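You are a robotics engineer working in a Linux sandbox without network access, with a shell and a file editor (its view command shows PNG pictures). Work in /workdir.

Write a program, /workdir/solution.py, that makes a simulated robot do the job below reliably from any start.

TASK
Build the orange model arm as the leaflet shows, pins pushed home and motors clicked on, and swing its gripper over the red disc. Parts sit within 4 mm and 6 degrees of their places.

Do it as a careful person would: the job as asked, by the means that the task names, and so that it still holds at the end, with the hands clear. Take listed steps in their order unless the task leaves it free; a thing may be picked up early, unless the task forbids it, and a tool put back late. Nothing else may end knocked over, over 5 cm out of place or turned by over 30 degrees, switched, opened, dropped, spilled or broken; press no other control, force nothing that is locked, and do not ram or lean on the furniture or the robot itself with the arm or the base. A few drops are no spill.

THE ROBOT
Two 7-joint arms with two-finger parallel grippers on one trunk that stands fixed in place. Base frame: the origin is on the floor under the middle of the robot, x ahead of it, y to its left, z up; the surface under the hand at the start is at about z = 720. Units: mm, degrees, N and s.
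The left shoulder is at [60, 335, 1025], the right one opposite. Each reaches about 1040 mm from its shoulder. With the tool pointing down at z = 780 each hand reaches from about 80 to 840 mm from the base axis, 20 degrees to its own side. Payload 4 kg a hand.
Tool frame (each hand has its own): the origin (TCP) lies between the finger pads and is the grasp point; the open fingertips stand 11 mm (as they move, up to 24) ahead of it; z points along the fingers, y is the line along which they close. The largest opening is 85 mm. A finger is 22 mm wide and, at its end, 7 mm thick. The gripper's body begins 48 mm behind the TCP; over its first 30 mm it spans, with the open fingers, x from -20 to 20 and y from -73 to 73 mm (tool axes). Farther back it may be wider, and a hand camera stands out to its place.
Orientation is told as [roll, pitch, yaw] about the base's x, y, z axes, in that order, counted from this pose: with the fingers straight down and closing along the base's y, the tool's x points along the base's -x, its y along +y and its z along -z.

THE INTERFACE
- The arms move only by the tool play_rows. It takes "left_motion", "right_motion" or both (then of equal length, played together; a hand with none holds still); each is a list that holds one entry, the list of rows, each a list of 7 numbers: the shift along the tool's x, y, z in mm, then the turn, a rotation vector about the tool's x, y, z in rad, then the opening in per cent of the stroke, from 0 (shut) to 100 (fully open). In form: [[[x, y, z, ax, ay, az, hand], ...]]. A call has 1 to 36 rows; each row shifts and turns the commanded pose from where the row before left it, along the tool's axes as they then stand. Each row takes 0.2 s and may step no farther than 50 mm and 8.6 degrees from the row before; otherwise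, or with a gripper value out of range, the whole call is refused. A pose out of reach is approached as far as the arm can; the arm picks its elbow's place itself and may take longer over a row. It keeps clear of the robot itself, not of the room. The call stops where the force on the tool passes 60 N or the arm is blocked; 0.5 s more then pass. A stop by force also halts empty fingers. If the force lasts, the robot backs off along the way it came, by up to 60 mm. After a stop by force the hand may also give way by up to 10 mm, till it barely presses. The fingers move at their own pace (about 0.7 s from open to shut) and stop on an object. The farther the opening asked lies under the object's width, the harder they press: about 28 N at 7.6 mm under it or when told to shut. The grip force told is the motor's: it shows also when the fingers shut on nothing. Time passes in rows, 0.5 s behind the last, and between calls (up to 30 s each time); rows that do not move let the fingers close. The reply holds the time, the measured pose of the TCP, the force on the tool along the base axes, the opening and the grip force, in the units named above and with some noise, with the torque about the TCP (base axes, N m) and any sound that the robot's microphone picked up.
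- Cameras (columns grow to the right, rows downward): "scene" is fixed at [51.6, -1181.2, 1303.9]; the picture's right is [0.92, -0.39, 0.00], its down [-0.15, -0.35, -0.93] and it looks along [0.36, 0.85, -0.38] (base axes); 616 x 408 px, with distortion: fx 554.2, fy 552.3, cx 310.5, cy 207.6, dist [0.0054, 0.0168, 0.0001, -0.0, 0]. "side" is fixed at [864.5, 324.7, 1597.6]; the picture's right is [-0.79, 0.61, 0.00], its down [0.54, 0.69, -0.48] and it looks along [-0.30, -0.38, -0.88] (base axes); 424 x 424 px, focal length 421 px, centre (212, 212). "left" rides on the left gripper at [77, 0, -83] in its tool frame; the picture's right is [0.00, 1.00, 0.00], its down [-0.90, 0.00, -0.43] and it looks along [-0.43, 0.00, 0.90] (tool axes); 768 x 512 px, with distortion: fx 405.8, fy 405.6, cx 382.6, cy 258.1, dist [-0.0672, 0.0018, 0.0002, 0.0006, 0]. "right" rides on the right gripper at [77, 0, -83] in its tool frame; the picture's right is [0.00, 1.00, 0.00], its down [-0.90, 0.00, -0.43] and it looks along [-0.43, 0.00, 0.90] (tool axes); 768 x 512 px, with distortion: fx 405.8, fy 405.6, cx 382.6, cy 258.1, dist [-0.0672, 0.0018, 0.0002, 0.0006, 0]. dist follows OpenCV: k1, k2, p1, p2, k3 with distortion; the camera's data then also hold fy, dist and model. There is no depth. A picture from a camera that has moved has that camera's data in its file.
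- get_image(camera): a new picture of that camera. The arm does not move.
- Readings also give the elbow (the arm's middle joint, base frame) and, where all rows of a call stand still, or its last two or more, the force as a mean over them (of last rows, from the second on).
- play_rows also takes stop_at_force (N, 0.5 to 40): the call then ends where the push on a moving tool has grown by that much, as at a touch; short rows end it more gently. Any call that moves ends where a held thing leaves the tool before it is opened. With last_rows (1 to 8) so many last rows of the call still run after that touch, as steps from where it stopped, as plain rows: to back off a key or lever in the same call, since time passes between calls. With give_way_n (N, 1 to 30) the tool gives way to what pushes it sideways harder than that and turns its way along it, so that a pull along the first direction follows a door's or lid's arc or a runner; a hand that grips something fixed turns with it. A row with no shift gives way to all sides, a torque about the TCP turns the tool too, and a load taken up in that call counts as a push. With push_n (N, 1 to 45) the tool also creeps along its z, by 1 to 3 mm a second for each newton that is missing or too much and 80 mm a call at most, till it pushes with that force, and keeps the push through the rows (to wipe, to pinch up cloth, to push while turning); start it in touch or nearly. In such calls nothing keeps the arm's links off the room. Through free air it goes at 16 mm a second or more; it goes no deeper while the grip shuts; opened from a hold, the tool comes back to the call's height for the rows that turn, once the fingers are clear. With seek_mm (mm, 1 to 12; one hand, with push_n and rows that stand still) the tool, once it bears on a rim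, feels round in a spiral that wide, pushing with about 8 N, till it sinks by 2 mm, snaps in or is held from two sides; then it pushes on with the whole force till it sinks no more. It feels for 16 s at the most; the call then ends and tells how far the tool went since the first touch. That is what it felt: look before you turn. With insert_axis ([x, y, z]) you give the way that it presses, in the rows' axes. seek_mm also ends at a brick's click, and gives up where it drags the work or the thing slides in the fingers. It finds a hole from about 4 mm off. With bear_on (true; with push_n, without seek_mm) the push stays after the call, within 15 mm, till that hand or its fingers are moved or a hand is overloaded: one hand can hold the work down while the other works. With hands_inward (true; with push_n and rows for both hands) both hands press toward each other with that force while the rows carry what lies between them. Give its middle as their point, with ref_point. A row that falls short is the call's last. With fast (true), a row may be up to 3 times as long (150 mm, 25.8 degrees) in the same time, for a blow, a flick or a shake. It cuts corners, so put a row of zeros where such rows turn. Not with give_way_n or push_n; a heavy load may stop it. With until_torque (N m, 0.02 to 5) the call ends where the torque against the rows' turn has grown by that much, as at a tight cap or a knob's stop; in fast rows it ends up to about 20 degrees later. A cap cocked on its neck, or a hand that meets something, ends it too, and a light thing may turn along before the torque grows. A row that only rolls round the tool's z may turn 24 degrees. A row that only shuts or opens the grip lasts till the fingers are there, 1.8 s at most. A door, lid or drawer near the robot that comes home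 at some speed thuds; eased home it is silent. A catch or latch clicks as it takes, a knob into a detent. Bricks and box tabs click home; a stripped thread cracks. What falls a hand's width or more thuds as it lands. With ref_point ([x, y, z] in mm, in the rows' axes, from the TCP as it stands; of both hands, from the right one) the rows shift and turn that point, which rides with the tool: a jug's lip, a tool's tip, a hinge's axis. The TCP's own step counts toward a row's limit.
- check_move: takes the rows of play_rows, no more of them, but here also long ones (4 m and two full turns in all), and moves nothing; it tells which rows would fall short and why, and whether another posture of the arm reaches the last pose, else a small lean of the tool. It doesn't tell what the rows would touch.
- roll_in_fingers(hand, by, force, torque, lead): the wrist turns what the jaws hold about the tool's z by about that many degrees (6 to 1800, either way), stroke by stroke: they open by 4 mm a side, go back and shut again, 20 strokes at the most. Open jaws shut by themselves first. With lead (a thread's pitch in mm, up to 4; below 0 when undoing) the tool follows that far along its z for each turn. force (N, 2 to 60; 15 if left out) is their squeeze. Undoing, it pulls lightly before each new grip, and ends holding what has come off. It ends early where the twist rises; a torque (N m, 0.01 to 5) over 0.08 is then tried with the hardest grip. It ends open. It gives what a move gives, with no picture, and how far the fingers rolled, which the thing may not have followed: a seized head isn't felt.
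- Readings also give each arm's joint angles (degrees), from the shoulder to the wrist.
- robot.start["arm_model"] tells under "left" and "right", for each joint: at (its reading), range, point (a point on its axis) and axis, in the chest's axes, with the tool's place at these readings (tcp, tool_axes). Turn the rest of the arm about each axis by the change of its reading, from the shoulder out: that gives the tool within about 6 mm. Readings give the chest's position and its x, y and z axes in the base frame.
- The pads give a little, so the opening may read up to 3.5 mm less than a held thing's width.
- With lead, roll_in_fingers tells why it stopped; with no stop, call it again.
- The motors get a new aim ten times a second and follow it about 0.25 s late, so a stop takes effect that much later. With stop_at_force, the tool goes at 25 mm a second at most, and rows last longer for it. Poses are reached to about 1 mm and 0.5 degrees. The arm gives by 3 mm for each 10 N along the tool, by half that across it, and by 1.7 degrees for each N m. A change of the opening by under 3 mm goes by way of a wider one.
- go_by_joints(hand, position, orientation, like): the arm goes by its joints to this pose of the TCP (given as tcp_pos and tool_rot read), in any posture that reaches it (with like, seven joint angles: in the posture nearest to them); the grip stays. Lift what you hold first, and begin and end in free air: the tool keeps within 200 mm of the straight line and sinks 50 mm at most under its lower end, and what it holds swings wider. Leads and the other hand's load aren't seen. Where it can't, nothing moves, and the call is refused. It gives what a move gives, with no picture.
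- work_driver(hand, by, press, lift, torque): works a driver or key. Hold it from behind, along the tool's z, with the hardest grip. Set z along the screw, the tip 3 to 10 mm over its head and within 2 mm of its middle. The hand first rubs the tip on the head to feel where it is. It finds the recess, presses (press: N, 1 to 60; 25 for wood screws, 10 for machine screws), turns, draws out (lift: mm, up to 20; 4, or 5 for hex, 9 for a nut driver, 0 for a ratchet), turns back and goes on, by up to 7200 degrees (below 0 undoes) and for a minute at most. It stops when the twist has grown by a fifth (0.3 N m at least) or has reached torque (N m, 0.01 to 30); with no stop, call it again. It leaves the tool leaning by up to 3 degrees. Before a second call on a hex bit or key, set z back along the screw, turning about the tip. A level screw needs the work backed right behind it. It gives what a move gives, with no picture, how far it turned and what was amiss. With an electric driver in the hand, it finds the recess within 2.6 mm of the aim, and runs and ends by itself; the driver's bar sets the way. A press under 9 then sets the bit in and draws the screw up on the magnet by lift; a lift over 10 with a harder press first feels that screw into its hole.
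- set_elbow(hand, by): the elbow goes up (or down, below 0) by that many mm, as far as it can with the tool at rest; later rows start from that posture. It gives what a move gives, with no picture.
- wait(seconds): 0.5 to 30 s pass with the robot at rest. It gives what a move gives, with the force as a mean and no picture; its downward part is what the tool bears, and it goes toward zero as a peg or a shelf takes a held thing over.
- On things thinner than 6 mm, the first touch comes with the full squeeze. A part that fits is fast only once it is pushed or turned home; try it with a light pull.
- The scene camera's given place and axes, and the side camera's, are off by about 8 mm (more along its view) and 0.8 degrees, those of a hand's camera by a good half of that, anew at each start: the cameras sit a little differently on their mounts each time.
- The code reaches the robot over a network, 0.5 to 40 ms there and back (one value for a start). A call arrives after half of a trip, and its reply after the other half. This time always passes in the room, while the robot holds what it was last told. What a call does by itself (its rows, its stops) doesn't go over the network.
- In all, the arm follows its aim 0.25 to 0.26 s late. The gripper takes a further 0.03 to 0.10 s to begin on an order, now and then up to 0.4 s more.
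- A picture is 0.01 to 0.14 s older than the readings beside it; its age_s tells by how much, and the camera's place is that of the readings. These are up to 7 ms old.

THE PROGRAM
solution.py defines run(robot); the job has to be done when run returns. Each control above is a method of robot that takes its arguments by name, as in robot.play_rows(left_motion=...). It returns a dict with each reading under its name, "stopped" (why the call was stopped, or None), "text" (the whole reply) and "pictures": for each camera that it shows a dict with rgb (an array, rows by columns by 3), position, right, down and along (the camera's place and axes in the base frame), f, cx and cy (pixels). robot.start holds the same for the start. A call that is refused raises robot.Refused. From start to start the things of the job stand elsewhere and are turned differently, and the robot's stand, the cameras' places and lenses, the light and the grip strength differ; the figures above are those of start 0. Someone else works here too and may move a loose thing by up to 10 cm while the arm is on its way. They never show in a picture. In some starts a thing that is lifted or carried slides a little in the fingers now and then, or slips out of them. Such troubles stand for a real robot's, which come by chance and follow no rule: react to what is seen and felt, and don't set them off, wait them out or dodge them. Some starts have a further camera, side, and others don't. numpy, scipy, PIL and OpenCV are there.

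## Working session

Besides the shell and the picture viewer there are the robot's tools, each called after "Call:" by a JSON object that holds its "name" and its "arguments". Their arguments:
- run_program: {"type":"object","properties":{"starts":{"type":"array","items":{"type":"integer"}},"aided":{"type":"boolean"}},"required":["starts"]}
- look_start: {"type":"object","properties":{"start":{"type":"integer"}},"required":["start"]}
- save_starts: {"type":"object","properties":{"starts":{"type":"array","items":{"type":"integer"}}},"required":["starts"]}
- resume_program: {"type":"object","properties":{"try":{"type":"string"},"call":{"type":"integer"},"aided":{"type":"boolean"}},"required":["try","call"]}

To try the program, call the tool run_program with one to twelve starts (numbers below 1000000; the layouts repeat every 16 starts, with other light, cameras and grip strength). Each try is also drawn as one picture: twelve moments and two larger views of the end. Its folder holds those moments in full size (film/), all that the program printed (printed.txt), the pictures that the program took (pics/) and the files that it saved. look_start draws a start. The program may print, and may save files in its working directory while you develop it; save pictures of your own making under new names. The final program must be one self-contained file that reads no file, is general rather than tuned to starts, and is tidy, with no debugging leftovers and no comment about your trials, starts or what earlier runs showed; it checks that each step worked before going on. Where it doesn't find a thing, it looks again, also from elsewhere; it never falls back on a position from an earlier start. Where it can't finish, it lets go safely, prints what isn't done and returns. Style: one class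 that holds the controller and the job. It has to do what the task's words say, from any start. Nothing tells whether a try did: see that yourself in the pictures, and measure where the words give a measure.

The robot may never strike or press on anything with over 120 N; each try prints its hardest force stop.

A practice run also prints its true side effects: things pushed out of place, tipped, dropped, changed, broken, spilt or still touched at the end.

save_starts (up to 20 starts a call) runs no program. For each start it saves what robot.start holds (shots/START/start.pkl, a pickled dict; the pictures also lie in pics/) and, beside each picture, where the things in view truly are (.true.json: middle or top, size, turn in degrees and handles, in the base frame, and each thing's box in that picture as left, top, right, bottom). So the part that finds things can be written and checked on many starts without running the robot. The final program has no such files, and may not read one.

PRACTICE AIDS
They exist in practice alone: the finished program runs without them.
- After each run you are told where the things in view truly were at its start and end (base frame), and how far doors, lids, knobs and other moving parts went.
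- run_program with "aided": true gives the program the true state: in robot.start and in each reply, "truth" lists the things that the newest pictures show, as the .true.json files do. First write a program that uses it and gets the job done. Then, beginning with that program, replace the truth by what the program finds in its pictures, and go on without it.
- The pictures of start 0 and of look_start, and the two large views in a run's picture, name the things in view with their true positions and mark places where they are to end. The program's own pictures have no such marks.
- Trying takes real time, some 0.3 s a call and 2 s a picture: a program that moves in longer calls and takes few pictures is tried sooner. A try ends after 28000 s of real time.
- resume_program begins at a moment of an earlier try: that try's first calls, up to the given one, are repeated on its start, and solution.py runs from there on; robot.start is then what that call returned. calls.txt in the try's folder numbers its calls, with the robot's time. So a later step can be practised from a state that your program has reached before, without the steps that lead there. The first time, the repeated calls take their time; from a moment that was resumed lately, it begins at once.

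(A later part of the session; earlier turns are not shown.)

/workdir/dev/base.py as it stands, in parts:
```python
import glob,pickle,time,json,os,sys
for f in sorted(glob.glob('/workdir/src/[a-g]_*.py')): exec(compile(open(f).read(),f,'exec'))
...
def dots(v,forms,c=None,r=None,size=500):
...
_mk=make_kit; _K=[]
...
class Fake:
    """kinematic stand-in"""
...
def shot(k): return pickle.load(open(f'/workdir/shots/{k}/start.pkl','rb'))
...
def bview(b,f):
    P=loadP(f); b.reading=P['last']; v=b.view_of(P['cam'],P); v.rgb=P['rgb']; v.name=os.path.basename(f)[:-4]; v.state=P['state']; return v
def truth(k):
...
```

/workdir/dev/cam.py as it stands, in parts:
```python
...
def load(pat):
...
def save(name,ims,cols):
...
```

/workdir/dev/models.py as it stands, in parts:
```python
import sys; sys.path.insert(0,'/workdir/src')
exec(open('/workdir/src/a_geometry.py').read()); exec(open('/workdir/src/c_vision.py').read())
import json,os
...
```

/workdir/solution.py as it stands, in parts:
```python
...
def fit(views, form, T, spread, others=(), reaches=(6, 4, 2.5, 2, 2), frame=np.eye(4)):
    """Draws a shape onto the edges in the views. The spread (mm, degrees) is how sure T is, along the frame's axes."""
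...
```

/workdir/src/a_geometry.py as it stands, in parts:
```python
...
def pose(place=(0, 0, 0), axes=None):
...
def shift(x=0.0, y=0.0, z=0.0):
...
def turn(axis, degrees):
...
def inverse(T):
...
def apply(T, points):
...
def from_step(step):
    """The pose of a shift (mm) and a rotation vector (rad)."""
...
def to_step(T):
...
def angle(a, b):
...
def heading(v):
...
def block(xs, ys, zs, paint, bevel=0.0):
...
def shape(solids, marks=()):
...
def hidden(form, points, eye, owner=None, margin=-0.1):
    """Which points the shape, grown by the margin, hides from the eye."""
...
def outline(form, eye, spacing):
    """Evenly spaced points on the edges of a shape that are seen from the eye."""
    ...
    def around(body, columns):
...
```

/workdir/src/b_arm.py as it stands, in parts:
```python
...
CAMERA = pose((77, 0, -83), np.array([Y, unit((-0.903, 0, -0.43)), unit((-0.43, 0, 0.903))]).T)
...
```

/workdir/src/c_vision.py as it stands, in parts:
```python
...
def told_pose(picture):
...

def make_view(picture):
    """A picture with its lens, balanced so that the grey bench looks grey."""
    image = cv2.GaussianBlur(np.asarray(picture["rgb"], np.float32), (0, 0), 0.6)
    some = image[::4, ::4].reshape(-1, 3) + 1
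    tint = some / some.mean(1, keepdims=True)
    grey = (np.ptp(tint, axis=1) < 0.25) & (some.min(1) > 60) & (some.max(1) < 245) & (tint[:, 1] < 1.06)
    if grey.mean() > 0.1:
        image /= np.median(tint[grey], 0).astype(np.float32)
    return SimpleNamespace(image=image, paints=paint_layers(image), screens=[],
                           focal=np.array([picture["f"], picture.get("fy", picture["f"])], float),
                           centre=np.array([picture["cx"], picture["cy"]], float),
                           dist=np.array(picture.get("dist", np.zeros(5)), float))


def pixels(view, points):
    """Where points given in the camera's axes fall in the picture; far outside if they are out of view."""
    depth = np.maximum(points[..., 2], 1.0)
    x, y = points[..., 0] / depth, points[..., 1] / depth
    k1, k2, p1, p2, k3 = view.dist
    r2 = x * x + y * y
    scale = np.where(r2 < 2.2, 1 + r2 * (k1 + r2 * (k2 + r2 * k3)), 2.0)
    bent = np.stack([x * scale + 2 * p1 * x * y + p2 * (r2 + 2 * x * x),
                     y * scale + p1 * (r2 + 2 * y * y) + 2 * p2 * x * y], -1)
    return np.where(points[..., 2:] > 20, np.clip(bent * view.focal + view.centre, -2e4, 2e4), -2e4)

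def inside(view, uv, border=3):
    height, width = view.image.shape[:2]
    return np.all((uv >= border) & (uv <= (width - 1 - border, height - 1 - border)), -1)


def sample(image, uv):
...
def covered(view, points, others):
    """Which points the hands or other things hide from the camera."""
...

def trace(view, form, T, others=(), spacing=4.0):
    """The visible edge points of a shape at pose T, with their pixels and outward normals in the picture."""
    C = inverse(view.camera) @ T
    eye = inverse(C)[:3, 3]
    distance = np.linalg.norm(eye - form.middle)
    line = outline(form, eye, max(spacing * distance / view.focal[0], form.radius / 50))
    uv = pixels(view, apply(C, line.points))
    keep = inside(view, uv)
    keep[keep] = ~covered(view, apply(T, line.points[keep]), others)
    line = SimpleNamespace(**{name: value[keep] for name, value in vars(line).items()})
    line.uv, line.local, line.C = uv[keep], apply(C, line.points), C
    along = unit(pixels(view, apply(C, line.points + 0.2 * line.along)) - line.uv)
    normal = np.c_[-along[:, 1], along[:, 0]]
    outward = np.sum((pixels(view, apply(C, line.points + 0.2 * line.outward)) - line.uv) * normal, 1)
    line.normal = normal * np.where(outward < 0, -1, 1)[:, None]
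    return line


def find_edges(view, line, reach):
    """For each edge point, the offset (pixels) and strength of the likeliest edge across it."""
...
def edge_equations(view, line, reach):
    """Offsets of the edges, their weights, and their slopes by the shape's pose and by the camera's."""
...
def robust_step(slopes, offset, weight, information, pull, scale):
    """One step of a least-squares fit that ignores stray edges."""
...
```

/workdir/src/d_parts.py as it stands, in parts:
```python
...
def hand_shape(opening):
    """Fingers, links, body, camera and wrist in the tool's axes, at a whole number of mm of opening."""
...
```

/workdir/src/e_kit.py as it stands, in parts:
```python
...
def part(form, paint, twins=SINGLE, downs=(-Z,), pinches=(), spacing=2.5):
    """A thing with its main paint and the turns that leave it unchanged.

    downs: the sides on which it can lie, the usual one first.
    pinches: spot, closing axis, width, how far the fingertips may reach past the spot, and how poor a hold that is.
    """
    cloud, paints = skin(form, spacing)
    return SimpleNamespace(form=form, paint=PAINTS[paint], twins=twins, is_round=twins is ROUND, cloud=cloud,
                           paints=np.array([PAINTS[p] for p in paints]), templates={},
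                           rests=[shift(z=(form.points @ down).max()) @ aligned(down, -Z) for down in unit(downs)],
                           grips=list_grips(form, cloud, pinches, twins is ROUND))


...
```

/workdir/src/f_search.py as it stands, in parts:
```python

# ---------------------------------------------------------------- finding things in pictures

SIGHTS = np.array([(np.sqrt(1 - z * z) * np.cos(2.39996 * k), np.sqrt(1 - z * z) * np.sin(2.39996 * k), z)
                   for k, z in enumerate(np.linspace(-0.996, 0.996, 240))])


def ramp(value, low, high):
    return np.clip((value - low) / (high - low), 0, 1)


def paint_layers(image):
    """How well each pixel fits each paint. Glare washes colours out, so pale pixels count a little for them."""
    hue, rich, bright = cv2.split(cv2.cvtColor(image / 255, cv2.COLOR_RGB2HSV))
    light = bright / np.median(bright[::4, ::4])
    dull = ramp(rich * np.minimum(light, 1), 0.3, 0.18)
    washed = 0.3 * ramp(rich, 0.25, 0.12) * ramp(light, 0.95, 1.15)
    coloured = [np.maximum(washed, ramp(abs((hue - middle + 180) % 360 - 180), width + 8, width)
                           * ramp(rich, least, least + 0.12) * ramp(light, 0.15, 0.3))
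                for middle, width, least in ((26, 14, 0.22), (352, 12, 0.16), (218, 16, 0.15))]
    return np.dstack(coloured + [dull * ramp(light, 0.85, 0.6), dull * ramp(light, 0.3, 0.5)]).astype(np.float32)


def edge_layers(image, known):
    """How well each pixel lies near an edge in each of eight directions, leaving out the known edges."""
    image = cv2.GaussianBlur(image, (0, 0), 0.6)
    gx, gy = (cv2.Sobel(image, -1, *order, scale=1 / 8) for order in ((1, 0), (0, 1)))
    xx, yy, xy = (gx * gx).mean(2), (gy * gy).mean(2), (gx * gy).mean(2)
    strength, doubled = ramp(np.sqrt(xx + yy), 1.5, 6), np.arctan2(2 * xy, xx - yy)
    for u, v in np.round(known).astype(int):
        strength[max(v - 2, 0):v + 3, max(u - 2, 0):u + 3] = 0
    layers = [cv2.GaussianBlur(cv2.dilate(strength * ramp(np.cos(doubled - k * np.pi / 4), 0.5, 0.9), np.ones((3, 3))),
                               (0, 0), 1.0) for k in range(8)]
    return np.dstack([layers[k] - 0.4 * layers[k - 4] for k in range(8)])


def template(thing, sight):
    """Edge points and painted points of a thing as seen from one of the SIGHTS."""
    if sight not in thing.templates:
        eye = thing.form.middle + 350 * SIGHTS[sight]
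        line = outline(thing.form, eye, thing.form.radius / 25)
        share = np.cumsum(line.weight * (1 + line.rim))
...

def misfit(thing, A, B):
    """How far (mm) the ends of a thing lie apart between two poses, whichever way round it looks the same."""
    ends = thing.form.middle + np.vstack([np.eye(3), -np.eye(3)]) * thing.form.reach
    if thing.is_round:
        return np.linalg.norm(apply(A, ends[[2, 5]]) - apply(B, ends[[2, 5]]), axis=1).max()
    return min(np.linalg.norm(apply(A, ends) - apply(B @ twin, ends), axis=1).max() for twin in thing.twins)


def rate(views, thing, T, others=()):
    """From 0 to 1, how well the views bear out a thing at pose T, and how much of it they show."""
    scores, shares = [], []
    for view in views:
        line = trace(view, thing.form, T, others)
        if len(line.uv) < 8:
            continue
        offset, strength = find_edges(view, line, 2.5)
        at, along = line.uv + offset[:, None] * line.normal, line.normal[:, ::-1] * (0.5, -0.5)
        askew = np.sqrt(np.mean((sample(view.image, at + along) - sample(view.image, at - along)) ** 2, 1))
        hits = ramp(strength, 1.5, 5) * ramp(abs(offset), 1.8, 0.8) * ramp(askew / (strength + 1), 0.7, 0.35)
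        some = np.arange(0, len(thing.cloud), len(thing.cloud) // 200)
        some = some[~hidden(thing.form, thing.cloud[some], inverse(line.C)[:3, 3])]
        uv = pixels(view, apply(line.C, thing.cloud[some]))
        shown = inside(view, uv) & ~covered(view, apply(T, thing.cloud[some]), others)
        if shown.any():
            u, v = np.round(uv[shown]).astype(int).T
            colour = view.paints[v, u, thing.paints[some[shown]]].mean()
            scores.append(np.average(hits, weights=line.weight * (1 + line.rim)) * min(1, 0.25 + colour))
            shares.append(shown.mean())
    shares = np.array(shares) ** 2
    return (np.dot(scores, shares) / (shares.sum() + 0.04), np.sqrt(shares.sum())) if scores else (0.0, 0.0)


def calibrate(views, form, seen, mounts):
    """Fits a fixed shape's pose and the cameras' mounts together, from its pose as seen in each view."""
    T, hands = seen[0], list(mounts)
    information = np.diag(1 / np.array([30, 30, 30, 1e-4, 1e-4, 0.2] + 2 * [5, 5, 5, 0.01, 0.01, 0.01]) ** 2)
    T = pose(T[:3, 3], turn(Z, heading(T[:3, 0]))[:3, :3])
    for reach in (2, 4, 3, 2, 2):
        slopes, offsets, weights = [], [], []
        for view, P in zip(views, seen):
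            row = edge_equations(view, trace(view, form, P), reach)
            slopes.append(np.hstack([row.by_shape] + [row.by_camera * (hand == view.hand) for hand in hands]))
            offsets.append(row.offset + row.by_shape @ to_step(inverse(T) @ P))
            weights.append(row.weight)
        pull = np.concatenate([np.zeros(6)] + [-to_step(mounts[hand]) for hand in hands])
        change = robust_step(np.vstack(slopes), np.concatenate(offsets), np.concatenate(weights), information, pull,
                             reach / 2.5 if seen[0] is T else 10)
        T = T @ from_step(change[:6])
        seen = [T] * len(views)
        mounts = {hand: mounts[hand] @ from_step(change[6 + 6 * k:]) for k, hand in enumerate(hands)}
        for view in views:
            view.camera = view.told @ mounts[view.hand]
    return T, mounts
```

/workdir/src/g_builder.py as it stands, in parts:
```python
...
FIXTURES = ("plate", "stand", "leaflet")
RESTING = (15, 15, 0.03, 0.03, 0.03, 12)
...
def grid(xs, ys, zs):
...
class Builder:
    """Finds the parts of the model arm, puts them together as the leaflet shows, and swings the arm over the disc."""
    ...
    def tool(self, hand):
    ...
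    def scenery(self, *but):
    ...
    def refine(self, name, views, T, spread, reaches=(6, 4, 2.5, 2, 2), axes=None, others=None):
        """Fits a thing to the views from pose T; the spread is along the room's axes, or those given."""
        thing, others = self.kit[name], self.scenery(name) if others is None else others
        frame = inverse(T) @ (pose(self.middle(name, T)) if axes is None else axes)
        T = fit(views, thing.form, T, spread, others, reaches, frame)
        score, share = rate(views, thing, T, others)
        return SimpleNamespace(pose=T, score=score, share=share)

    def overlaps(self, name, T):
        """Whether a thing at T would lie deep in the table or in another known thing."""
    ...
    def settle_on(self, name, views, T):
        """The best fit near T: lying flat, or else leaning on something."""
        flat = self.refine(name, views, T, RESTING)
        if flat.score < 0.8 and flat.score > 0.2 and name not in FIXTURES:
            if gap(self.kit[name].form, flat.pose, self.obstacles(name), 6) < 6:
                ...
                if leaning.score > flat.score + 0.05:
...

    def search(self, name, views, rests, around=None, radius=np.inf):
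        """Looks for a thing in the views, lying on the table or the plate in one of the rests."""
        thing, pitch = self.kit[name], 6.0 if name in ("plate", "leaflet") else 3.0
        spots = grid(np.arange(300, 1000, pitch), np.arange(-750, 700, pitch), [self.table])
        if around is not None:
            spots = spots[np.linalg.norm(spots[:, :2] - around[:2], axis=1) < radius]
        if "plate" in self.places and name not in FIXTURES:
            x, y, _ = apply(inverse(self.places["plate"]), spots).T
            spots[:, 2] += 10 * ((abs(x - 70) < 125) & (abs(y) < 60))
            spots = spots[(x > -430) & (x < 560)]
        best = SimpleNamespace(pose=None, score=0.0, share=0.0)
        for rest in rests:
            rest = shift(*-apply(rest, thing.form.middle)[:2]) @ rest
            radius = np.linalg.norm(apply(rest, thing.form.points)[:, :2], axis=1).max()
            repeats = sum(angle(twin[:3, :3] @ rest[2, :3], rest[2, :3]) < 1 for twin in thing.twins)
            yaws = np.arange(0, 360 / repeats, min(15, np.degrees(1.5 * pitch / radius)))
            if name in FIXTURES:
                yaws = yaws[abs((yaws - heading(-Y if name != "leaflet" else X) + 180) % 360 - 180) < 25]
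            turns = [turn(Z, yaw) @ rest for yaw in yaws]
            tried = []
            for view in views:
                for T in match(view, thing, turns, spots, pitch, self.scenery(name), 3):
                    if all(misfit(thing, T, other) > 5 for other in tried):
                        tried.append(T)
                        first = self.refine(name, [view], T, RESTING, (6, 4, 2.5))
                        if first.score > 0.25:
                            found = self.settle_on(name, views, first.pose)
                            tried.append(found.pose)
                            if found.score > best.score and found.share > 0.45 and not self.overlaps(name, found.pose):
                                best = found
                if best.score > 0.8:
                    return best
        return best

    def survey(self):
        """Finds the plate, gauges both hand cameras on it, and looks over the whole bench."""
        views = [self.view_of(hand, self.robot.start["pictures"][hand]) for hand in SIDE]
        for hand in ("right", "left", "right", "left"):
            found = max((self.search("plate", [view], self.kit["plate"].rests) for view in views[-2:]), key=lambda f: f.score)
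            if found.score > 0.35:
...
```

```bash
cd /workdir; python3 - <<'E'
s=open('src/c_vision.py').read()
old=s[s.index('def make_view'):s.index('def inside')]
new='''def make_view(picture):
    """A picture freed of its lens distortion and balanced so that the grey bench looks grey."""
    focal, centre = np.array([picture["f"], picture.get("fy", picture["f"])]), np.array([picture["cx"], picture["cy"]])
    lens = np.array([[focal[0], 0, centre[0]], [0, focal[1], centre[1]], [0, 0, 1]], float)
    image = cv2.GaussianBlur(np.asarray(picture["rgb"], np.float32), (0, 0), 0.6)
    maps = cv2.initUndistortRectifyMap(lens, np.array(picture.get("dist", np.zeros(5)), float), None, lens,
                                       image.shape[1::-1], cv2.CV_32FC1)
    image = cv2.remap(image, *maps, cv2.INTER_CUBIC, borderMode=cv2.BORDER_REPLICATE).clip(1, None)
    some = image[::4, ::4].reshape(-1, 3)
    tint = some / some.mean(1, keepdims=True)
    grey = (np.ptp(tint, axis=1) < 0.25) & (some.min(1) > 60) & (some.max(1) < 245) & (tint[:, 1] < 1.06)
    if grey.mean() > 0.1:
        image /= np.median(tint[grey], 0)
    return SimpleNamespace(image=image, focal=focal, centre=centre, screens=[], levels={},
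                           light=float(np.median(some[grey if grey.mean() > 0.1 else ...].mean(1))))


def pixels(view, points):
    """Where points given in the camera's axes fall in the picture."""
    return points[..., :2] / np.maximum(points[..., 2:], 1.0) * view.focal + view.centre


'''
s=s.replace(old,new)
s=s.replace("keep = inside(view, uv)\n","keep = inside(view, uv) & (apply(C, line.points)[:, 2] > 20)\n")
open('src/c_vision.py','w').write(s)

s=open('src/f_search.py').read()
old=s[:s.index('def misfit')]
new='''

# ---------------------------------------------------------------- finding things in pictures

SIGHTS = np.array([(np.sqrt(1 - z * z) * np.cos(2.39996 * k), np.sqrt(1 - z * z) * np.sin(2.39996 * k), z)
                   for k, z in enumerate(np.linspace(-0.99, 0.99, 100))], np.float32)
UNSEEN = np.array(8 * [0.2] + 5 * [0.4], np.float32)


def ramp(value, low, high):
    return np.clip((value - low) / (high - low), 0, 1)


def paint_layers(image, usual):
    """How well each pixel fits each paint. Glare washes colours out, so pale pixels count a little for them."""
    hue, rich, bright = cv2.split(cv2.cvtColor(image / usual, cv2.COLOR_RGB2HSV))
    dull = ramp(rich * np.minimum(bright, 1), 0.3, 0.18)
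    washed = 0.25 * ramp(rich, 0.25, 0.12) * ramp(bright, 1.0, 1.2)
    coloured = [np.maximum(washed, ramp(abs((hue - middle + 180) % 360 - 180), width + 8, width)
                           * ramp(rich, least, least + 0.12) * ramp(bright, 0.15, 0.3))
                for middle, width, least in ((26, 14, 0.22), (352, 12, 0.14), (218, 18, 0.1))]
    return np.dstack(coloured + [dull * ramp(bright, 0.85, 0.6), dull * ramp(bright, 0.3, 0.5)])


def edge_layers(image):
    """How well each pixel lies near an edge in each of eight directions."""
    gx, gy = (cv2.Sobel(image, -1, *order, scale=1 / 8) for order in ((1, 0), (0, 1)))
    xx, yy, xy = (cv2.transform(product, np.full((1, 3), 1 / 3)) for product in (gx * gx, gy * gy, gx * gy))
    strength, doubled = ramp(np.sqrt(xx + yy), 2.0, 8.0), np.arctan2(2 * xy, xx - yy)
    layers = [cv2.GaussianBlur(cv2.dilate(strength * ramp(np.cos(doubled - k * np.pi / 4), 0.5, 0.9), np.ones((2, 2))),
                               (0, 0), 0.9) for k in range(8)]
    return np.dstack([layers[k] - 0.4 * layers[k - 4] for k in range(8)])


def clues(view, shrink, others):
    """The edge and paint layers of the shrunk picture, and where neither the hands nor known things are in the way."""
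    if shrink not in view.levels:
        image = cv2.resize(view.image, None, fx=1 / shrink, fy=1 / shrink, interpolation=cv2.INTER_AREA)
        view.levels[shrink] = np.dstack([edge_layers(image), paint_layers(image, view.light)]).astype(np.float16)
    layers = view.levels[shrink].astype(np.float32)
    free = np.pad(np.ones(np.subtract(layers.shape[:2], 2), np.uint8), 1)
    for form, T, *_ in view.screens + others:
        C = inverse(view.camera) @ T
        for s in form.solids:
            points = apply(C, s.points)
            if points[:, 2].max() > 20:
                rim = cv2.convexHull((pixels(view, points[points[:, 2] > 20]) / shrink).astype(np.int32))
                cv2.polylines(free, [rim], True, 0, 2)
                if s.paint != "navy":
                    cv2.fillConvexPoly(free, rim, 0)
    layers[free == 0] = UNSEEN
    return layers, free.astype(np.float32)


def templates(thing, sights):
    """Edge points, their directions, painted points and their paints, of a thing as seen from each of the SIGHTS."""
    for sight in set(sights.tolist()) - thing.drawn:
        eye = thing.form.middle + 350 * SIGHTS[sight]
        line = outline(thing.form, eye, thing.form.radius / 15)
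        share = np.cumsum(line.weight * (1 + line.rim))
        edge = np.searchsorted(share, (np.arange(40) + 0.5) / 40 * share[-1])
        some = np.arange(0, len(thing.cloud), len(thing.cloud) // 100)
        shown = some[~hidden(thing.form, thing.cloud[some], eye)]
        shown = shown[np.linspace(0, len(shown) - 1, 12).astype(int)]
        for store, value in zip(thing.templates, (line.points[edge], line.along[edge], thing.cloud[shown],
                                                  8 + thing.paints[shown])):
            store[sight] = value
        thing.drawn.add(sight)
    return thing.templates


def look_up(layers, u, v, layer=0):
    rows, columns, depth = np.atleast_3d(layers).shape
    u, v = np.clip(u, 0, columns - 1).astype(np.int32), np.clip(v, 0, rows - 1).astype(np.int32)
    return layers.ravel()[(v * columns + u) * depth + layer]


def projector(view, shrink):
    """The matrix that takes points of the room to homogeneous pixels of the shrunk picture."""
    lens = np.eye(4)
    lens[:2, :3] = np.c_[np.diag(view.focal), view.centre + 0.5] / shrink
    return lens @ inverse(view.camera)


def likeness(view, shrink, layers, thing, T, spots):
    """How well the picture shows the thing at pose T shifted to each of the spots."""
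    P = (projector(view, shrink) @ T).astype(np.float32)
    offsets = (projector(view, shrink)[:3, :3] @ spots.T).astype(np.float32)
    sights = np.argmax(((view.camera[:3, 3] - apply(T, thing.form.middle) - spots) @ T[:3, :3]) @ SIGHTS.T, 1)
    points, along, painted, paint = templates(thing, sights)

    def project(stored, which):
        u, v, depth = np.moveaxis(stored @ P[:3, :3].T + P[:3, 3], 2, 0)[:, sights[which]] + offsets[:, which, None]
        return u / depth, v / depth

    score = look_up(layers, *project(painted, slice(None)), paint[sights]).mean(1)
    good = score > 0.3
    (u, v), (du, dv, dz) = project(points, good), np.moveaxis(along @ P[:3, :3].T, 2, 0)[:, sights[good]]
    direction = (np.arctan2(du - u * dz, v * dz - dv) * np.float32(8 / np.pi) + 8.5).astype(np.int32) & 7
    score[good] = look_up(layers, u, v, direction).mean(1) * (0.3 + 0.7 * score[good])
    return score * good


def match(views, thing, turns, spots, shrink, others=(), count=4):
    """Tries a thing in each of the turns, shifted to the most promising of the spots. Gives the likeliest poses."""
    middles = (spots + apply(turns[0], thing.form.middle)).astype(np.float32)
    stacks, weights, promise = [], [], 0
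    for view in views:
        layers, free = clues(view, shrink, list(others))
        P = projector(view, shrink).astype(np.float32)
        u, v, depth = P[:3, :3] @ middles.T + P[:3, 3:]
        depth = np.maximum(depth, 50)
        u, v = u / depth, v / depth
        size = int(thing.form.radius * view.focal[0] / np.median(depth).clip(150, 400) / shrink) | 1
        shown, paint, edges = (cv2.blur(layer * free, (k * size, k * size), borderType=cv2.BORDER_CONSTANT) for layer, k in (
            (1, 2), (layers[..., 8 + thing.paint], 1), (np.maximum.reduce(cv2.split(layers)[:8]), 2)))
        shown = np.pad(shown[1:-1, 1:-1], 1)
        weights.append(look_up(shown, u, v) ** 2 * (300 / np.maximum(depth, 300)) ** 2)
        promise += weights[-1] * look_up(np.sqrt(np.abs(paint * edges)), u, v)
        stacks.append(layers)
    weights = np.array(weights)
    promise = promise / (weights.sum(0) + 0.05)
    keep = np.argsort(-promise)[:min(30000 // len(turns), 6000)]
    spots, weights = spots[keep], weights[:, keep]
    weights *= weights >= np.maximum(np.sort(weights, 0)[-3:][0], 0.03)
    scores = np.zeros((len(turns), len(spots)))
    for view, layers, weight in zip(views, stacks, weights):
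        for row, T in zip(scores, turns if weight.any() else ()):
            row[weight > 0] += weight[weight > 0] * likeness(view, shrink, layers, thing, T, spots[weight > 0])
    scores, best = scores / (weights.sum(0) + 0.05), []
    for k in np.argsort(-scores.ravel())[:150]:
        T = pose(spots[k % len(spots)]) @ turns[k // len(spots)]
        if scores.flat[k] > 0.1 and len(best) < count and all(misfit(thing, T, other) > 6 * shrink for other in best):
            best.append(T)
    return best


'''
s=s.replace(old,new)
s=s.replace('''            u, v = np.round(uv[shown]).astype(int).T
            colour = view.paints[v, u, thing.paints[some[shown]]].mean()
''','''            paints = paint_layers(sample(view.image, uv[shown][None]), view.light)[0]
            colour = paints[np.arange(len(paints)), thing.paints[some[shown]]].mean()
''')
old=s[s.index('def calibrate'):]
new='''def calibrate(views, things, mounts, reach, seen=None):
    """One step of fitting the cameras' mounts and the poses of things that lie on the table, all together.

    things: shape and pose of each. seen: where each view shows the first thing, while the views still disagree.
    Gives the mounts, the poses, and how much higher the table lies.
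    """
    hands, blocks, offsets, weights = list(mounts), [], [], []
    for (v, view), (k, (form, T)) in itertools.product(enumerate(views), enumerate(things)):
        P = seen[v] if seen else T
        line = trace(view, form, P, things[:k] + things[k + 1:])
        if len(line.uv) > 8:
            row = edge_equations(view, line, reach)
            by_pose = row.by_shape @ np.kron(np.eye(2), T[:3, :3].T)
            blocks.append(np.hstack([row.by_camera * (hand == view.hand) for hand in hands] + [by_pose[:, 2:3]]
                                    + [by_pose[:, [0, 1, 5]] * (each == k) for each in range(len(things))]))
            offsets.append(row.offset + row.by_shape @ to_step(inverse(T) @ P))
            weights.append(row.weight / np.sqrt(1 + len(line.uv) / 60))
    information = np.diag(1 / np.array(2 * [5, 5, 5, 0.01, 0.01, 0.01] + [10] + len(things) * [20, 20, 0.2]) ** 2)
    change = robust_step(np.vstack(blocks), np.concatenate(offsets), np.concatenate(weights), information,
                         np.zeros(len(information)), 10 if seen else reach / 2.5)
    poses = [pose(T[:3, 3] + (x, y, change[12]), turn(Z, np.degrees(yaw))[:3, :3] @ T[:3, :3])
             for (_, T), (x, y, yaw) in zip(things, change[13:].reshape(-1, 3))]
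    return {hand: mounts[hand] @ from_step(change[6 * k:]) for k, hand in enumerate(hands)}, poses, change[12]
'''
s=s.replace(old,new)
open('src/f_search.py','w').write(s)

s=open('src/e_kit.py').read()
s=s.replace("templates={},","drawn=set(),\n                           templates=[np.zeros((len(SIGHTS), *size), kind) for size, kind in (\n                               ((40, 3), np.float32), ((40, 3), np.float32), ((12, 3), np.float32), ((12,), np.int32))],")
open('src/e_kit.py','w').write(s)

s=open('src/g_builder.py').read()
old=s[s.index('    def search('):s.index('    def survey(')]
new='''    def search(self, name, views, rests, around=None, radius=np.inf):
        """Looks for a thing in the views, lying on the table or the plate in one of the rests."""
        thing = self.kit[name]
        shrink = 4 if thing.form.radius > 100 else 2
        pitch = 2.0 * shrink
        spots = grid(np.arange(330, 1000, pitch), np.arange(-750, 700, pitch), [self.table])
        if around is not None:
            spots = spots[np.linalg.norm(spots[:, :2] - around[:2], axis=1) < radius]
        if "plate" in self.places and name != "plate":
            x, y, _ = apply(inverse(self.places["plate"]), spots).T
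            spots[:, 2] += 10 * ((abs(x - 70) < 125) & (abs(y) < 60))
            spots = spots[(x > -430) & (x < 560)]
        best = SimpleNamespace(pose=None, score=0.0, share=0.0)
        for rest in rests if len(spots) else ():
            rest = shift(*-apply(rest, thing.form.middle)[:2]) @ rest
            radius = np.linalg.norm(apply(rest, thing.form.points)[:, :2], axis=1).max()
            repeats = sum(angle(twin[:3, :3] @ rest[2, :3], rest[2, :3]) < 1 for twin in thing.twins)
            yaws = np.arange(0, 360 / repeats, min(15, np.degrees(1.5 * pitch / radius)))
            if name in FIXTURES:
                yaws = yaws[abs((yaws - heading(-Y if name != "leaflet" else X) + 180) % 360 - 180) < 25]
            for T in match(views, thing, [turn(Z, yaw) @ rest for yaw in yaws], spots, shrink, self.scenery(name)):
                found = self.settle_on(name, views, T)
                if found.score > best.score and found.share > 0.45 and not self.overlaps(name, found.pose):
                    best = found
                if best.score > 0.75:
                    return best
        return best

    def gauge(self, views, names, reaches, seen=None):
        """Fits the mounts of both cameras, the table's height and the named things to the views."""
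        for reach in reaches:
            things = [(self.kit[name].form, self.places[name]) for name in names]
            self.mounts, poses, rise = calibrate(views, things, self.mounts, reach, seen)
            self.places.update(zip(names, poses))
            self.table, seen = self.table + rise, None
            for view in views:
                view.camera = view.tool @ self.mounts[view.hand]

'''
s=s.replace(old,new)
s=s.replace('''        frame = inverse(T) @ (pose(self.middle(name, T)) if axes is None else axes)
''','''        frame = inverse(T) @ (pose(self.middle(name, T)) if axes is None else axes)
        views = best_views(views, apply(T, thing.cloud[::len(thing.cloud) // 20]))
''')
s=s.replace("flat = self.refine(name, views, T, RESTING)","flat = self.refine(name, views, T, RESTING, (8, 5, 3, 2, 2))")
open('src/g_builder.py','w').write(s)
s=open('src/c_vision.py').read()
s=s.replace('''def trace(''','''def best_views(views, points, count=4):
    """The few views that show the points best."""
    def merit(view):
        local = apply(inverse(view.camera), points)
        shown = inside(view, pixels(view, local))
        shown[shown] = ~covered(view, points[shown], ())
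        return shown.mean() ** 2 / max(np.linalg.norm(local.mean(0)), 250)

    return sorted(views, key=merit)[-count:] if len(views) > count else views


def trace(''')
open('src/c_vision.py','w').write(s)
E
python3 - <<'E'
s=open('/workdir/dev/base.py').read()
s=s.replace("v.rgb=P['rgb']; v.name=","v.rgb=v.image.clip(0,255).astype(np.uint8); v.name=")
s=s.replace("import glob,pickle,time,json,os,sys","import os; os.environ['OMP_NUM_THREADS']=os.environ['OPENBLAS_NUM_THREADS']='1'\nimport glob,pickle,time,json,sys")
open('/workdir/dev/base.py','w').write(s)
E
cat > dev/t14.py <<'E'
exec(open('dev/base.py').read())
NAMES={'disc post':'post','disc cradle':'cradle','model disc':'disc','arm pedestal':'pedestal','arm turret':'turret','lower arm':'lower arm','forearm':'forearm','model gripper':'gripper','cable conduit':'conduit'}
def pm(b): print('   mounts',{h:np.r_[to_step(inverse(CAMERA)@M)[:3],to_step(inverse(CAMERA)@M)[3:]*57.3] for h,M in b.mounts.items()},b.places['plate'][:3,3],round(heading(b.places['plate'][:3,0]),2))
for k in map(int,sys.argv[1:]):
    b=Builder(Fake(shot(k)))
    fs=sorted(glob.glob(f'runs/010_start{k}/v*.pkl'))
    t=time.time();vs=[bview(b,f) for f in fs]; print('views',time.time()-t)
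    t=time.time(); r=max((b.search('plate',[v],b.kit['plate'].rests) for v in vs[:2]),key=lambda r:r.score); print('plate',r.score,time.time()-t)
    T0=b.places['plate']=r.pose
    g=vs[2:5]+vs[7:10]
    seen=[b.refine('plate',[v],T0,(15,15,15,1.5,1.5,3),(24,16,10,6,4,2.5,2),others=[]).pose for v in g]
    b.gauge(g,['plate'],(2,4,3,2),seen); pm(b)
    for v in vs: v.camera=v.tool@b.mounts[v.hand]
    T=b.places['plate']
    r=b.refine('stand',vs,T@shift(-220,-15),RESTING); b.places['stand']=r.pose; print(k,'plate',T[:3,3],'stand',(inverse(T)@r.pose)[:3,3],r.score,time.time()-t)
    for n in b.kit:
        if n in FIXTURES or 'pin' in n: continue
        t=time.time(); r=b.search(n,vs,b.kit[n].rests[:1])
        if r.pose is not None and r.score>0.45: b.places[n]=r.pose
        tr=[x['centre'] for x in truth(k) if NAMES.get(x['name'])==n or ('motor' in n and 'motor' in x['name'])]
        print('  ',n,r.pose is not None and b.middle(n,r.pose),tr,round(r.score,2),round(r.share,2),round(time.time()-t,1))
    t=time.time()
    for i in range(3): b.gauge(vs,list(b.places),(2.5,)); pm(b)
    print(time.time()-t)
    pickle.dump((b.mounts,b.places,b.table),open(f'dev/found{k}.pkl','wb'))
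E
timeout 400 python3 -u -m cProfile -o /tmp/p.out dev/t14.py 0; python3 -c "
import pstats; pstats.Stats('/tmp/p.out').sort_stats('cumtime').print_stats(32)" | cut -c1-150 | tail -36
```

```text
views 0.8099193572998047
plate 0.7611816828239841 0.6264145374298096
   mounts {'left': array([-0.79, -3.56,  3.52, -0.06,  0.63,  0.39]), 'right': array([-3.64,  1.98, -5.22, -0.13,  0.1 , -0.37])} [575.64   9.92 720.05] -89.78
0 plate [575.64   9.92 720.05] stand [-220.31  -13.68   -0.02] 0.6712046123757772 1.8702528476715088
   forearm [ 689.87 -288.48  742.3 ] [[690.0, -289.0, 742.0]] 0.6 1.86 2.7
   lower arm [828.86 143.5  733.84] [[829.0, 142.0, 734.0]] 0.77 1.72 2.4
   turret [437.05 195.87 748.04] [[437.0, 197.0, 748.0]] 0.88 1.57 1.5
   disc [ 586.11 -273.77  729.3 ] [[586.0, -274.0, 729.0]] 0.77 2.0 0.7
   blue motor [ 507.34 -258.46  735.1 ] [[451.0, 17.0, 735.0], [507.0, -258.0, 735.0]] 0.78 2.0 0.7
   pedestal [381.51  -0.71 743.19] [[382.0, 0.0, 743.0]] 0.85 1.62 0.8
   conduit [ 605.96 -549.59  743.06] [[476.0, -407.0, 743.0]] 0.22 1.83 2.6
   black motor [449.98  16.54 735.1 ] [[451.0, 17.0, 735.0], [507.0, -258.0, 735.0]] 0.9 2.0 0.8
   gripper [ 913.75 -282.38  760.05] [[711.0, -93.0, 760.0]] 0.33 1.05 1.9
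   cradle [ 429.02 -249.97  729.89] [[429.0, -250.0, 730.0]] 0.8 2.0 0.7
   post [402.08 -77.08 754.54] [[402.0, -77.0, 754.0]] 0.67 2.0 1.5
   mounts {'left': array([ 1.53, -3.73,  3.25, -0.14,  0.25,  0.59]), 'right': array([-3.17,  2.86, -5.78, -0.08,  0.03, -0.23])} [575.88  10.08 720.66] -89.96
   mounts {'left': array([ 1.83, -3.88,  3.45, -0.17,  0.2 ,  0.61]), 'right': array([-3.1 ,  2.97, -5.69, -0.06,  0.02, -0.21])} [575.93  10.11 720.59] -89.98
   mounts {'left': array([ 1.83, -3.9 ,  3.5 , -0.17,  0.2 ,  0.62]), 'right': array([-3.09,  2.98, -5.67, -0.06,  0.02, -0.21])} [575.94  10.13 720.57] -89.98
3.437579870223999

   ncalls  tottime  percall  cumtime  percall filename:lineno(function)
    386/1    0.011    0.000   33.715   33.715 {built-in method builtins.exec}
        1    0.002    0.002   33.715   33.715 dev/t14.py:1(<module>)
       13    0.037    0.003   16.895    1.300 /workdir/src/g_builder.py:257(search)
       13    0.418    0.032   10.562    0.812 /workdir/src/f_search.py:104(match)
        1    0.000    0.000    9.811    9.811 /workdir/src/g_builder.py:33(__init__)
        1    0.000    0.000    9.808    9.808 <string>:22(make_kit)
        1    0.001    0.001    9.808    9.808 /workdir/src/e_kit.py:42(make_kit)
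       15    0.031    0.002    9.631    0.642 /workdir/src/e_kit.py:27(part)
       37    0.003    0.000    7.151    0.193 /workdir/src/g_builder.py:233(refine)
       15    0.156    0.010    7.123    0.475 /workdir/src/e_kit.py:14(list_grips)
       29    0.001    0.000    6.211    0.214 /workdir/src/g_builder.py:247(settle_on)
     1112    0.294    0.000    6.140    0.006 /workdir/src/c_vision.py:65(trace)
     1560    0.870    0.001    5.461    0.004 /workdir/src/f_search.py:85(likeness)
       37    0.033    0.001    5.345    0.144 /workdir/src/c_vision.py:122(fit)
     3231    0.452    0.000    5.096    0.002 /workdir/src/a_geometry.py:224(gap)
    11885    1.766    0.000    4.577    0.000 /workdir/src/a_geometry.py:162(hidden)
    46925    4.225    0.000    4.490    0.000 /workdir/src/a_geometry.py:226(around)
        4    0.002    0.000    3.689    0.922 /workdir/src/g_builder.py:285(gauge)
        7    0.106    0.015    3.687    0.527 /workdir/src/f_search.py:170(calibrate)
     1462    0.737    0.001    3.469    0.002 /workdir/src/a_geometry.py:186(outline)
      134    0.449    0.003    3.274    0.024 /workdir/src/f_search.py:35(clues)
     1518    0.143    0.000    2.941    0.002 /workdir/src/c_vision.py:45(covered)
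      840    0.126    0.000    2.638    0.003 /workdir/src/c_vision.py:100(edge_equations)
       15    0.312    0.021    2.442    0.163 /workdir/src/a_geometry.py:208(skin)
      946    0.472    0.000    2.186    0.002 /workdir/src/c_vision.py:83(find_edges)
   159989    1.812    0.000    1.812    0.000 {method 'reduce' of 'numpy.ufunc' objects}
    48442    1.754    0.000    1.754    0.000 {method 'astype' of 'numpy.ndarray' objects}
       37    0.036    0.001    1.535    0.041 /workdir/src/f_search.py:146(rate)
      959    0.057    0.000    1.497    0.002 {built-in method builtins.sum}
     3784    0.245    0.000    1.422    0.000 /workdir/src/c_vision.py:88(<genexpr>)
    470/6    0.007    0.000    1.411    0.235 <frozen importlib._bootstrap>:1349(_find_and_load)
    469/6    0.005    0.000    1.411    0.235 <frozen importlib._bootstrap>:1304(_find_and_load_unlocked)
```

```bash
cd /workdir; cat >> dev/base.py <<'E'
NAMES={'disc post':'post','disc cradle':'cradle','model disc':'disc','arm pedestal':'pedestal','arm turret':'turret','lower arm':'lower arm','forearm':'forearm','model gripper':'gripper','cable conduit':'conduit'}
def make_kit():
    import hashlib
    h=hashlib.md5(b''.join(open(f,'rb').read() for f in sorted(glob.glob('/workdir/src/[ade]_*.py')))).hexdigest()
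    f=f'/tmp/kit_{h}.pkl'
    if not _K:
        if not os.path.exists(f): pickle.dump(_mk(),open(f,'wb'))
        _K.append(pickle.load(open(f,'rb')))
    return _K[0]
E
cat > dev/t15.py <<'E'
exec(open('dev/base.py').read())
k=0
b=Builder(Fake(shot(k)))
b.mounts,b.places,b.table=pickle.load(open(f'dev/found{k}.pkl','rb'))
vs=[bview(b,f) for f in sorted(glob.glob(f'runs/010_start{k}/v*.pkl'))]
ims=[]
for n in('gripper','conduit'):
    x=[x for x in truth(k) if NAMES.get(x['name'])==n][0]; th=b.kit[n]
    T=pose((*x['centre'][:2],b.table))@turn(Z,x['yaw'])
    r=b.refine(n,vs,T,RESTING); print(n,r.score,r.share,r.pose[:3,3])
    for v in vs:
        s=rate([v],th,r.pose,b.scenery(n))
        if s[1]>0:
            L,free=clues(v,2,b.scenery(n))
            print(v.name,np.round(s,2),likeness(v,2,L,th,r.pose,np.array([[0,0,0],[2,0,0],[0,2,0],[-2,-2,0.]])))
            ims.append(dots(v,[(th.form,r.pose)],b.middle(n,r.pose),55,300))
cam.save('v/a.png',ims,5)
E
python3 dev/t15.py
```

```text
gripper 0.753906387785213 2.0 [711.16 -93.34 720.56]
v000l [0.85 1.  ] [0.66 0.66 0.66 0.44]
v000r [0.84 1.  ] [0.67 0.67 0.66 0.52]
v005l [0.73 1.  ] [0.56 0.55 0.54 0.34]
v008l [0.79 1.  ] [0.57 0.41 0.46 0.46]
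v011l [0.71 1.  ] [0.74 0.56 0.69 0.33]
v022r [0.69 0.44] [0.29 0.3  0.27 0.22]
v025r [0.7 1. ] [0.76 0.4  0.57 0.7 ]
v028r [0.79 0.95] [0.54 0.49 0.4  0.33]
conduit 0.9270963355603732 1.6960196631450732 [ 475.49 -406.52  720.57]
v000r [0.92 1.  ] [0.79 0.83 0.75 0.41]
v005l [0.69 0.32] [0.28 0.31 0.32 0.18]
v011l [0.59 0.29] [0.28 0.25 0.26 0.27]
v031r [0.89 1.  ] [0.76 0.74 0.71 0.55]
v034r [0.89 0.89] [0.72 0.72 0.63 0.52]
```

View /workdir/v/a.png

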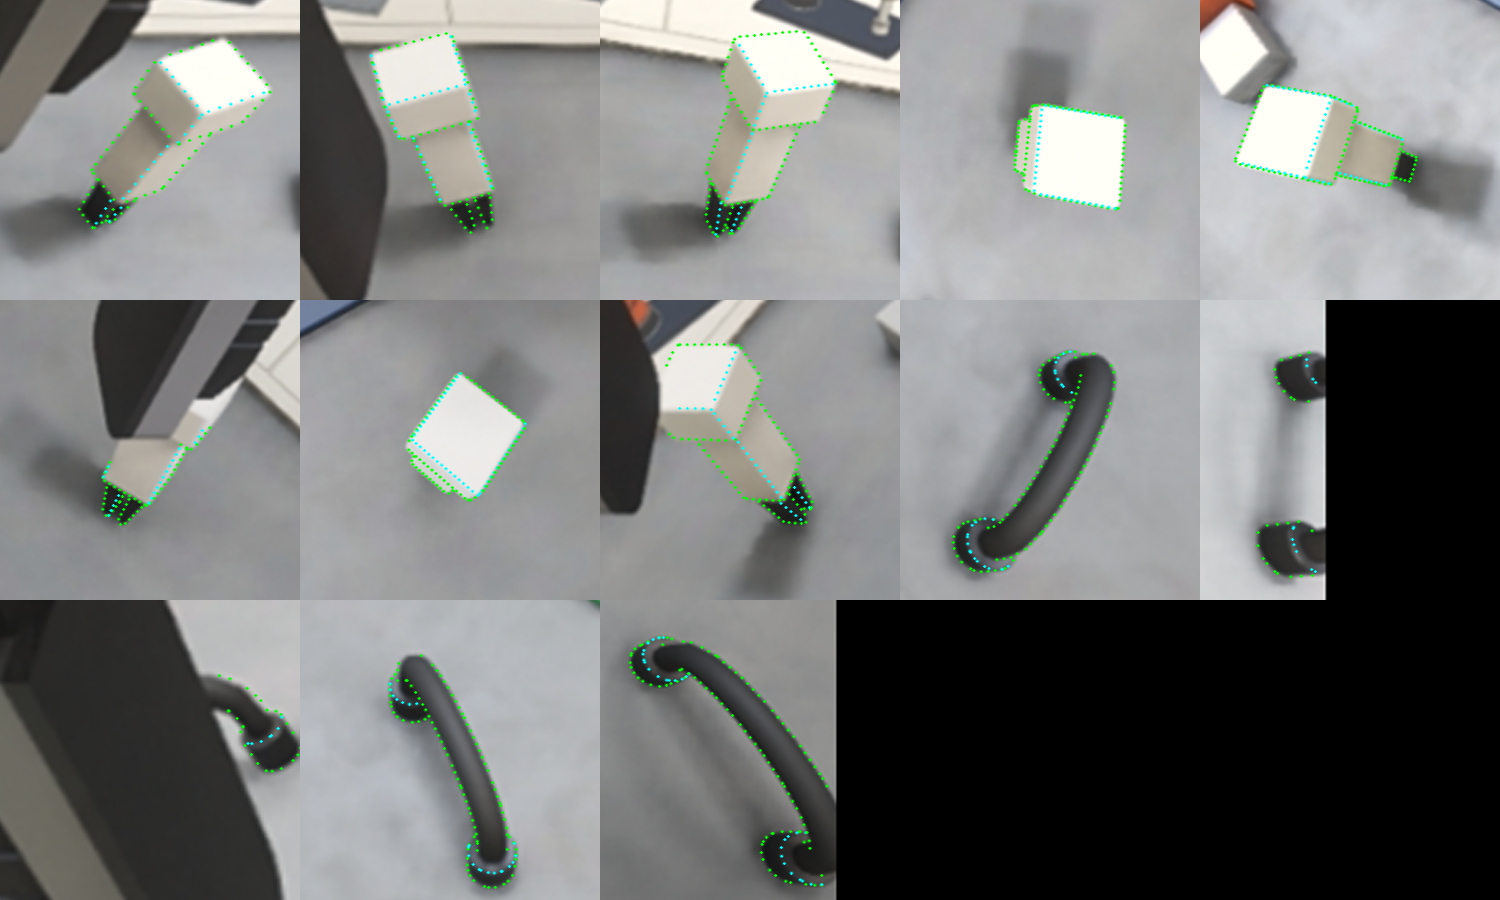

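```bash
cd /workdir; cat > dev/t15.py <<'E'
exec(open('dev/base.py').read())
k=0
b=Builder(Fake(shot(k)))
b.mounts,b.places,b.table=pickle.load(open(f'dev/found{k}.pkl','rb'))
vs=[bview(b,f) for f in sorted(glob.glob(f'runs/010_start{k}/v*.pkl'))]
P=json.load(open('runs/002_start0/pics/003_right.json')); P['rgb']=cv2.imread('runs/002_start0/pics/003_right.png')[:,:,::-1]
v=make_view(P); v.camera=told_pose(P)@inverse(CAMERA)@b.mounts['right']; v.rgb=v.image.clip(0,255).astype(np.uint8)
v.screens=[(shape(hand_shape(85).solids[:8]),told_pose(P)@inverse(CAMERA),.5)]
def leaf(L,w=210):
    # board in its own plane: x up the board, z normal
    return shape([block((0,L),(-w,w),(-2,0),'white')])
for L in (297,305,312,320,325):
    T=pose((800,-174,722))@turn(Y,-55)
    T=fit([v]+vs,leaf(L),T,(20,20,20,3,8,3),reaches=(40,30,20,12,8,5,3,2,2))
    print(L,T[:3,3],to_step(T)[3:]*57.3,apply(T,[L,0,0]),[np.mean(abs(find_edges(u,l,2.5)[0])).round(2) for u in [v] for l in [trace(u,leaf(L),T)]])
    if L==320: cam.save('v/a.png',[dots(u,[(leaf(L),T)]) for u in [v,vs[1],vs[2],vs[-1]]],2)
for k in range(16):
    tr=truth(k); pins=[t['centre'] for t in tr if t['name']=='joint pin']
    if len(pins)<2: continue
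    sy=np.mean(pins,0)[1]-170; sx=np.mean(pins,0)[0]-90
    A=np.array([t['centre'] for t in tr if t['name'] in NAMES or t['name']=='model motor'])
    print(k,round(sx),round(sy),'plate x',(sy-A[:,1]).min().round(),(sy-A[:,1]).max().round(),'base x',A[:,0].min(),A[:,0].max(),[ (t['name'],round(sy-t['centre'][1])) for t in tr if 'green' in t['name'] or 'gear' in t['name']])
E
python3 dev/t15.py
```

```text
Traceback (most recent call last):
  File "/workdir/dev/t15.py", line 6, in <module>
    P=json.load(open('runs/002_start0/pics/003_right.json')); P['rgb']=cv2.imread('runs/002_start0/pics/003_right.png')[:,:,::-1]
                ~~~~^^^^^^^^^^^^^^^^^^^^^^^^^^^^^^^^^^^^^^^
FileNotFoundError: [Errno 2] No such file or directory: 'runs/002_start0/pics/003_right.json'
```

View /workdir/v/a.png

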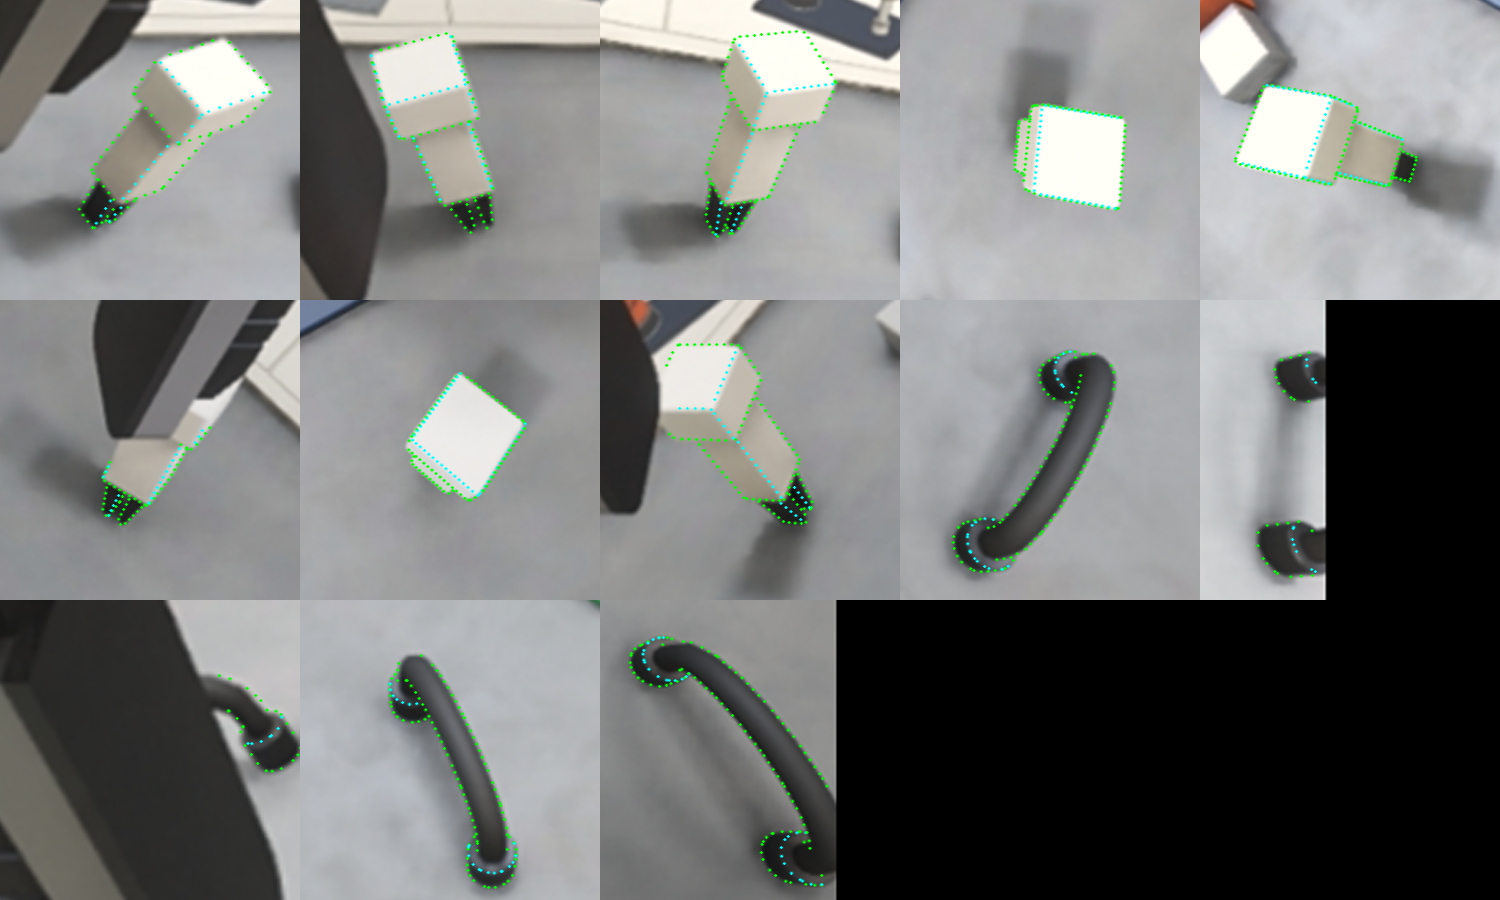

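```bash
cd /workdir; python3 - <<'E'
s=open('dev/t15.py').read()
a=s.index("P=json.load"); b=s.index("def leaf")
s=s[:a]+"P=shot(0)['pictures']['scene']; v=make_view(P); v.camera=told_pose(P); v.rgb=v.image.clip(0,255).astype(np.uint8)\n"+s[b:]
s=s.replace("fit([v]+vs,","fit(vs,").replace("(297,305,312,320,325)","(320,)").replace("[v,vs[1],vs[2],vs[-1]]","[vs[0],vs[1],vs[3],vs[-1],vs[6]]]+[dots(v,[(leaf(L),T)],np.array([890,-174,853]),300,512) for u in [v]")
open('dev/t15.py','w').write(s)
E
python3 dev/t15.py
```

```text
320 [ 801.5  -173.77  725.74] [  0.06 -60.52  -0.21] [ 959.   -174.92 1004.3 ] [np.float64(1.33)]
0 576 10 plate x -187.0 417.0 base x 382.0 829.0 [('green plug', 528), ('green lead', 565)]
1 676 -40 plate x -261.0 410.0 base x 488.0 862.0 []
2 576 -90 plate x -278.0 418.0 base x 383.0 692.0 [('planet gear', -650)]
3 575 110 plate x -242.0 448.0 base x 392.0 683.0 [('green plug', 528), ('green lead', 565), ('green plug', 602)]
4 576 10 plate x -201.0 356.0 base x 389.0 712.0 [('green plug', 528)]
5 626 10 plate x -288.0 345.0 base x 488.0 774.0 []
6 625 60 plate x -273.0 416.0 base x 428.0 756.0 []
7 576 10 plate x -296.0 387.0 base x 414.0 765.0 []
8 576 -40 plate x -264.0 416.0 base x 378.0 737.0 [('green plug', 528), ('green lead', 565), ('green plug', 602)]
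9 576 10 plate x -296.0 390.0 base x 395.0 766.0 [('planet gear', -650), ('planet gear', -650)]
10 576 -90 plate x -278.0 450.0 base x 397.0 737.0 []
11 626 10 plate x -289.0 410.0 base x 437.0 785.0 [('green plug', 528)]
12 626 10 plate x -300.0 434.0 base x 429.0 800.0 []
13 626 10 plate x -251.0 388.0 base x 418.0 848.0 []
14 626 60 plate x -251.0 446.0 base x 443.0 838.0 [('green plug', 528), ('green lead', 565), ('green plug', 602)]
15 576 -40 plate x -286.0 387.0 base x 420.0 811.0 [('green plug', 528)]
```

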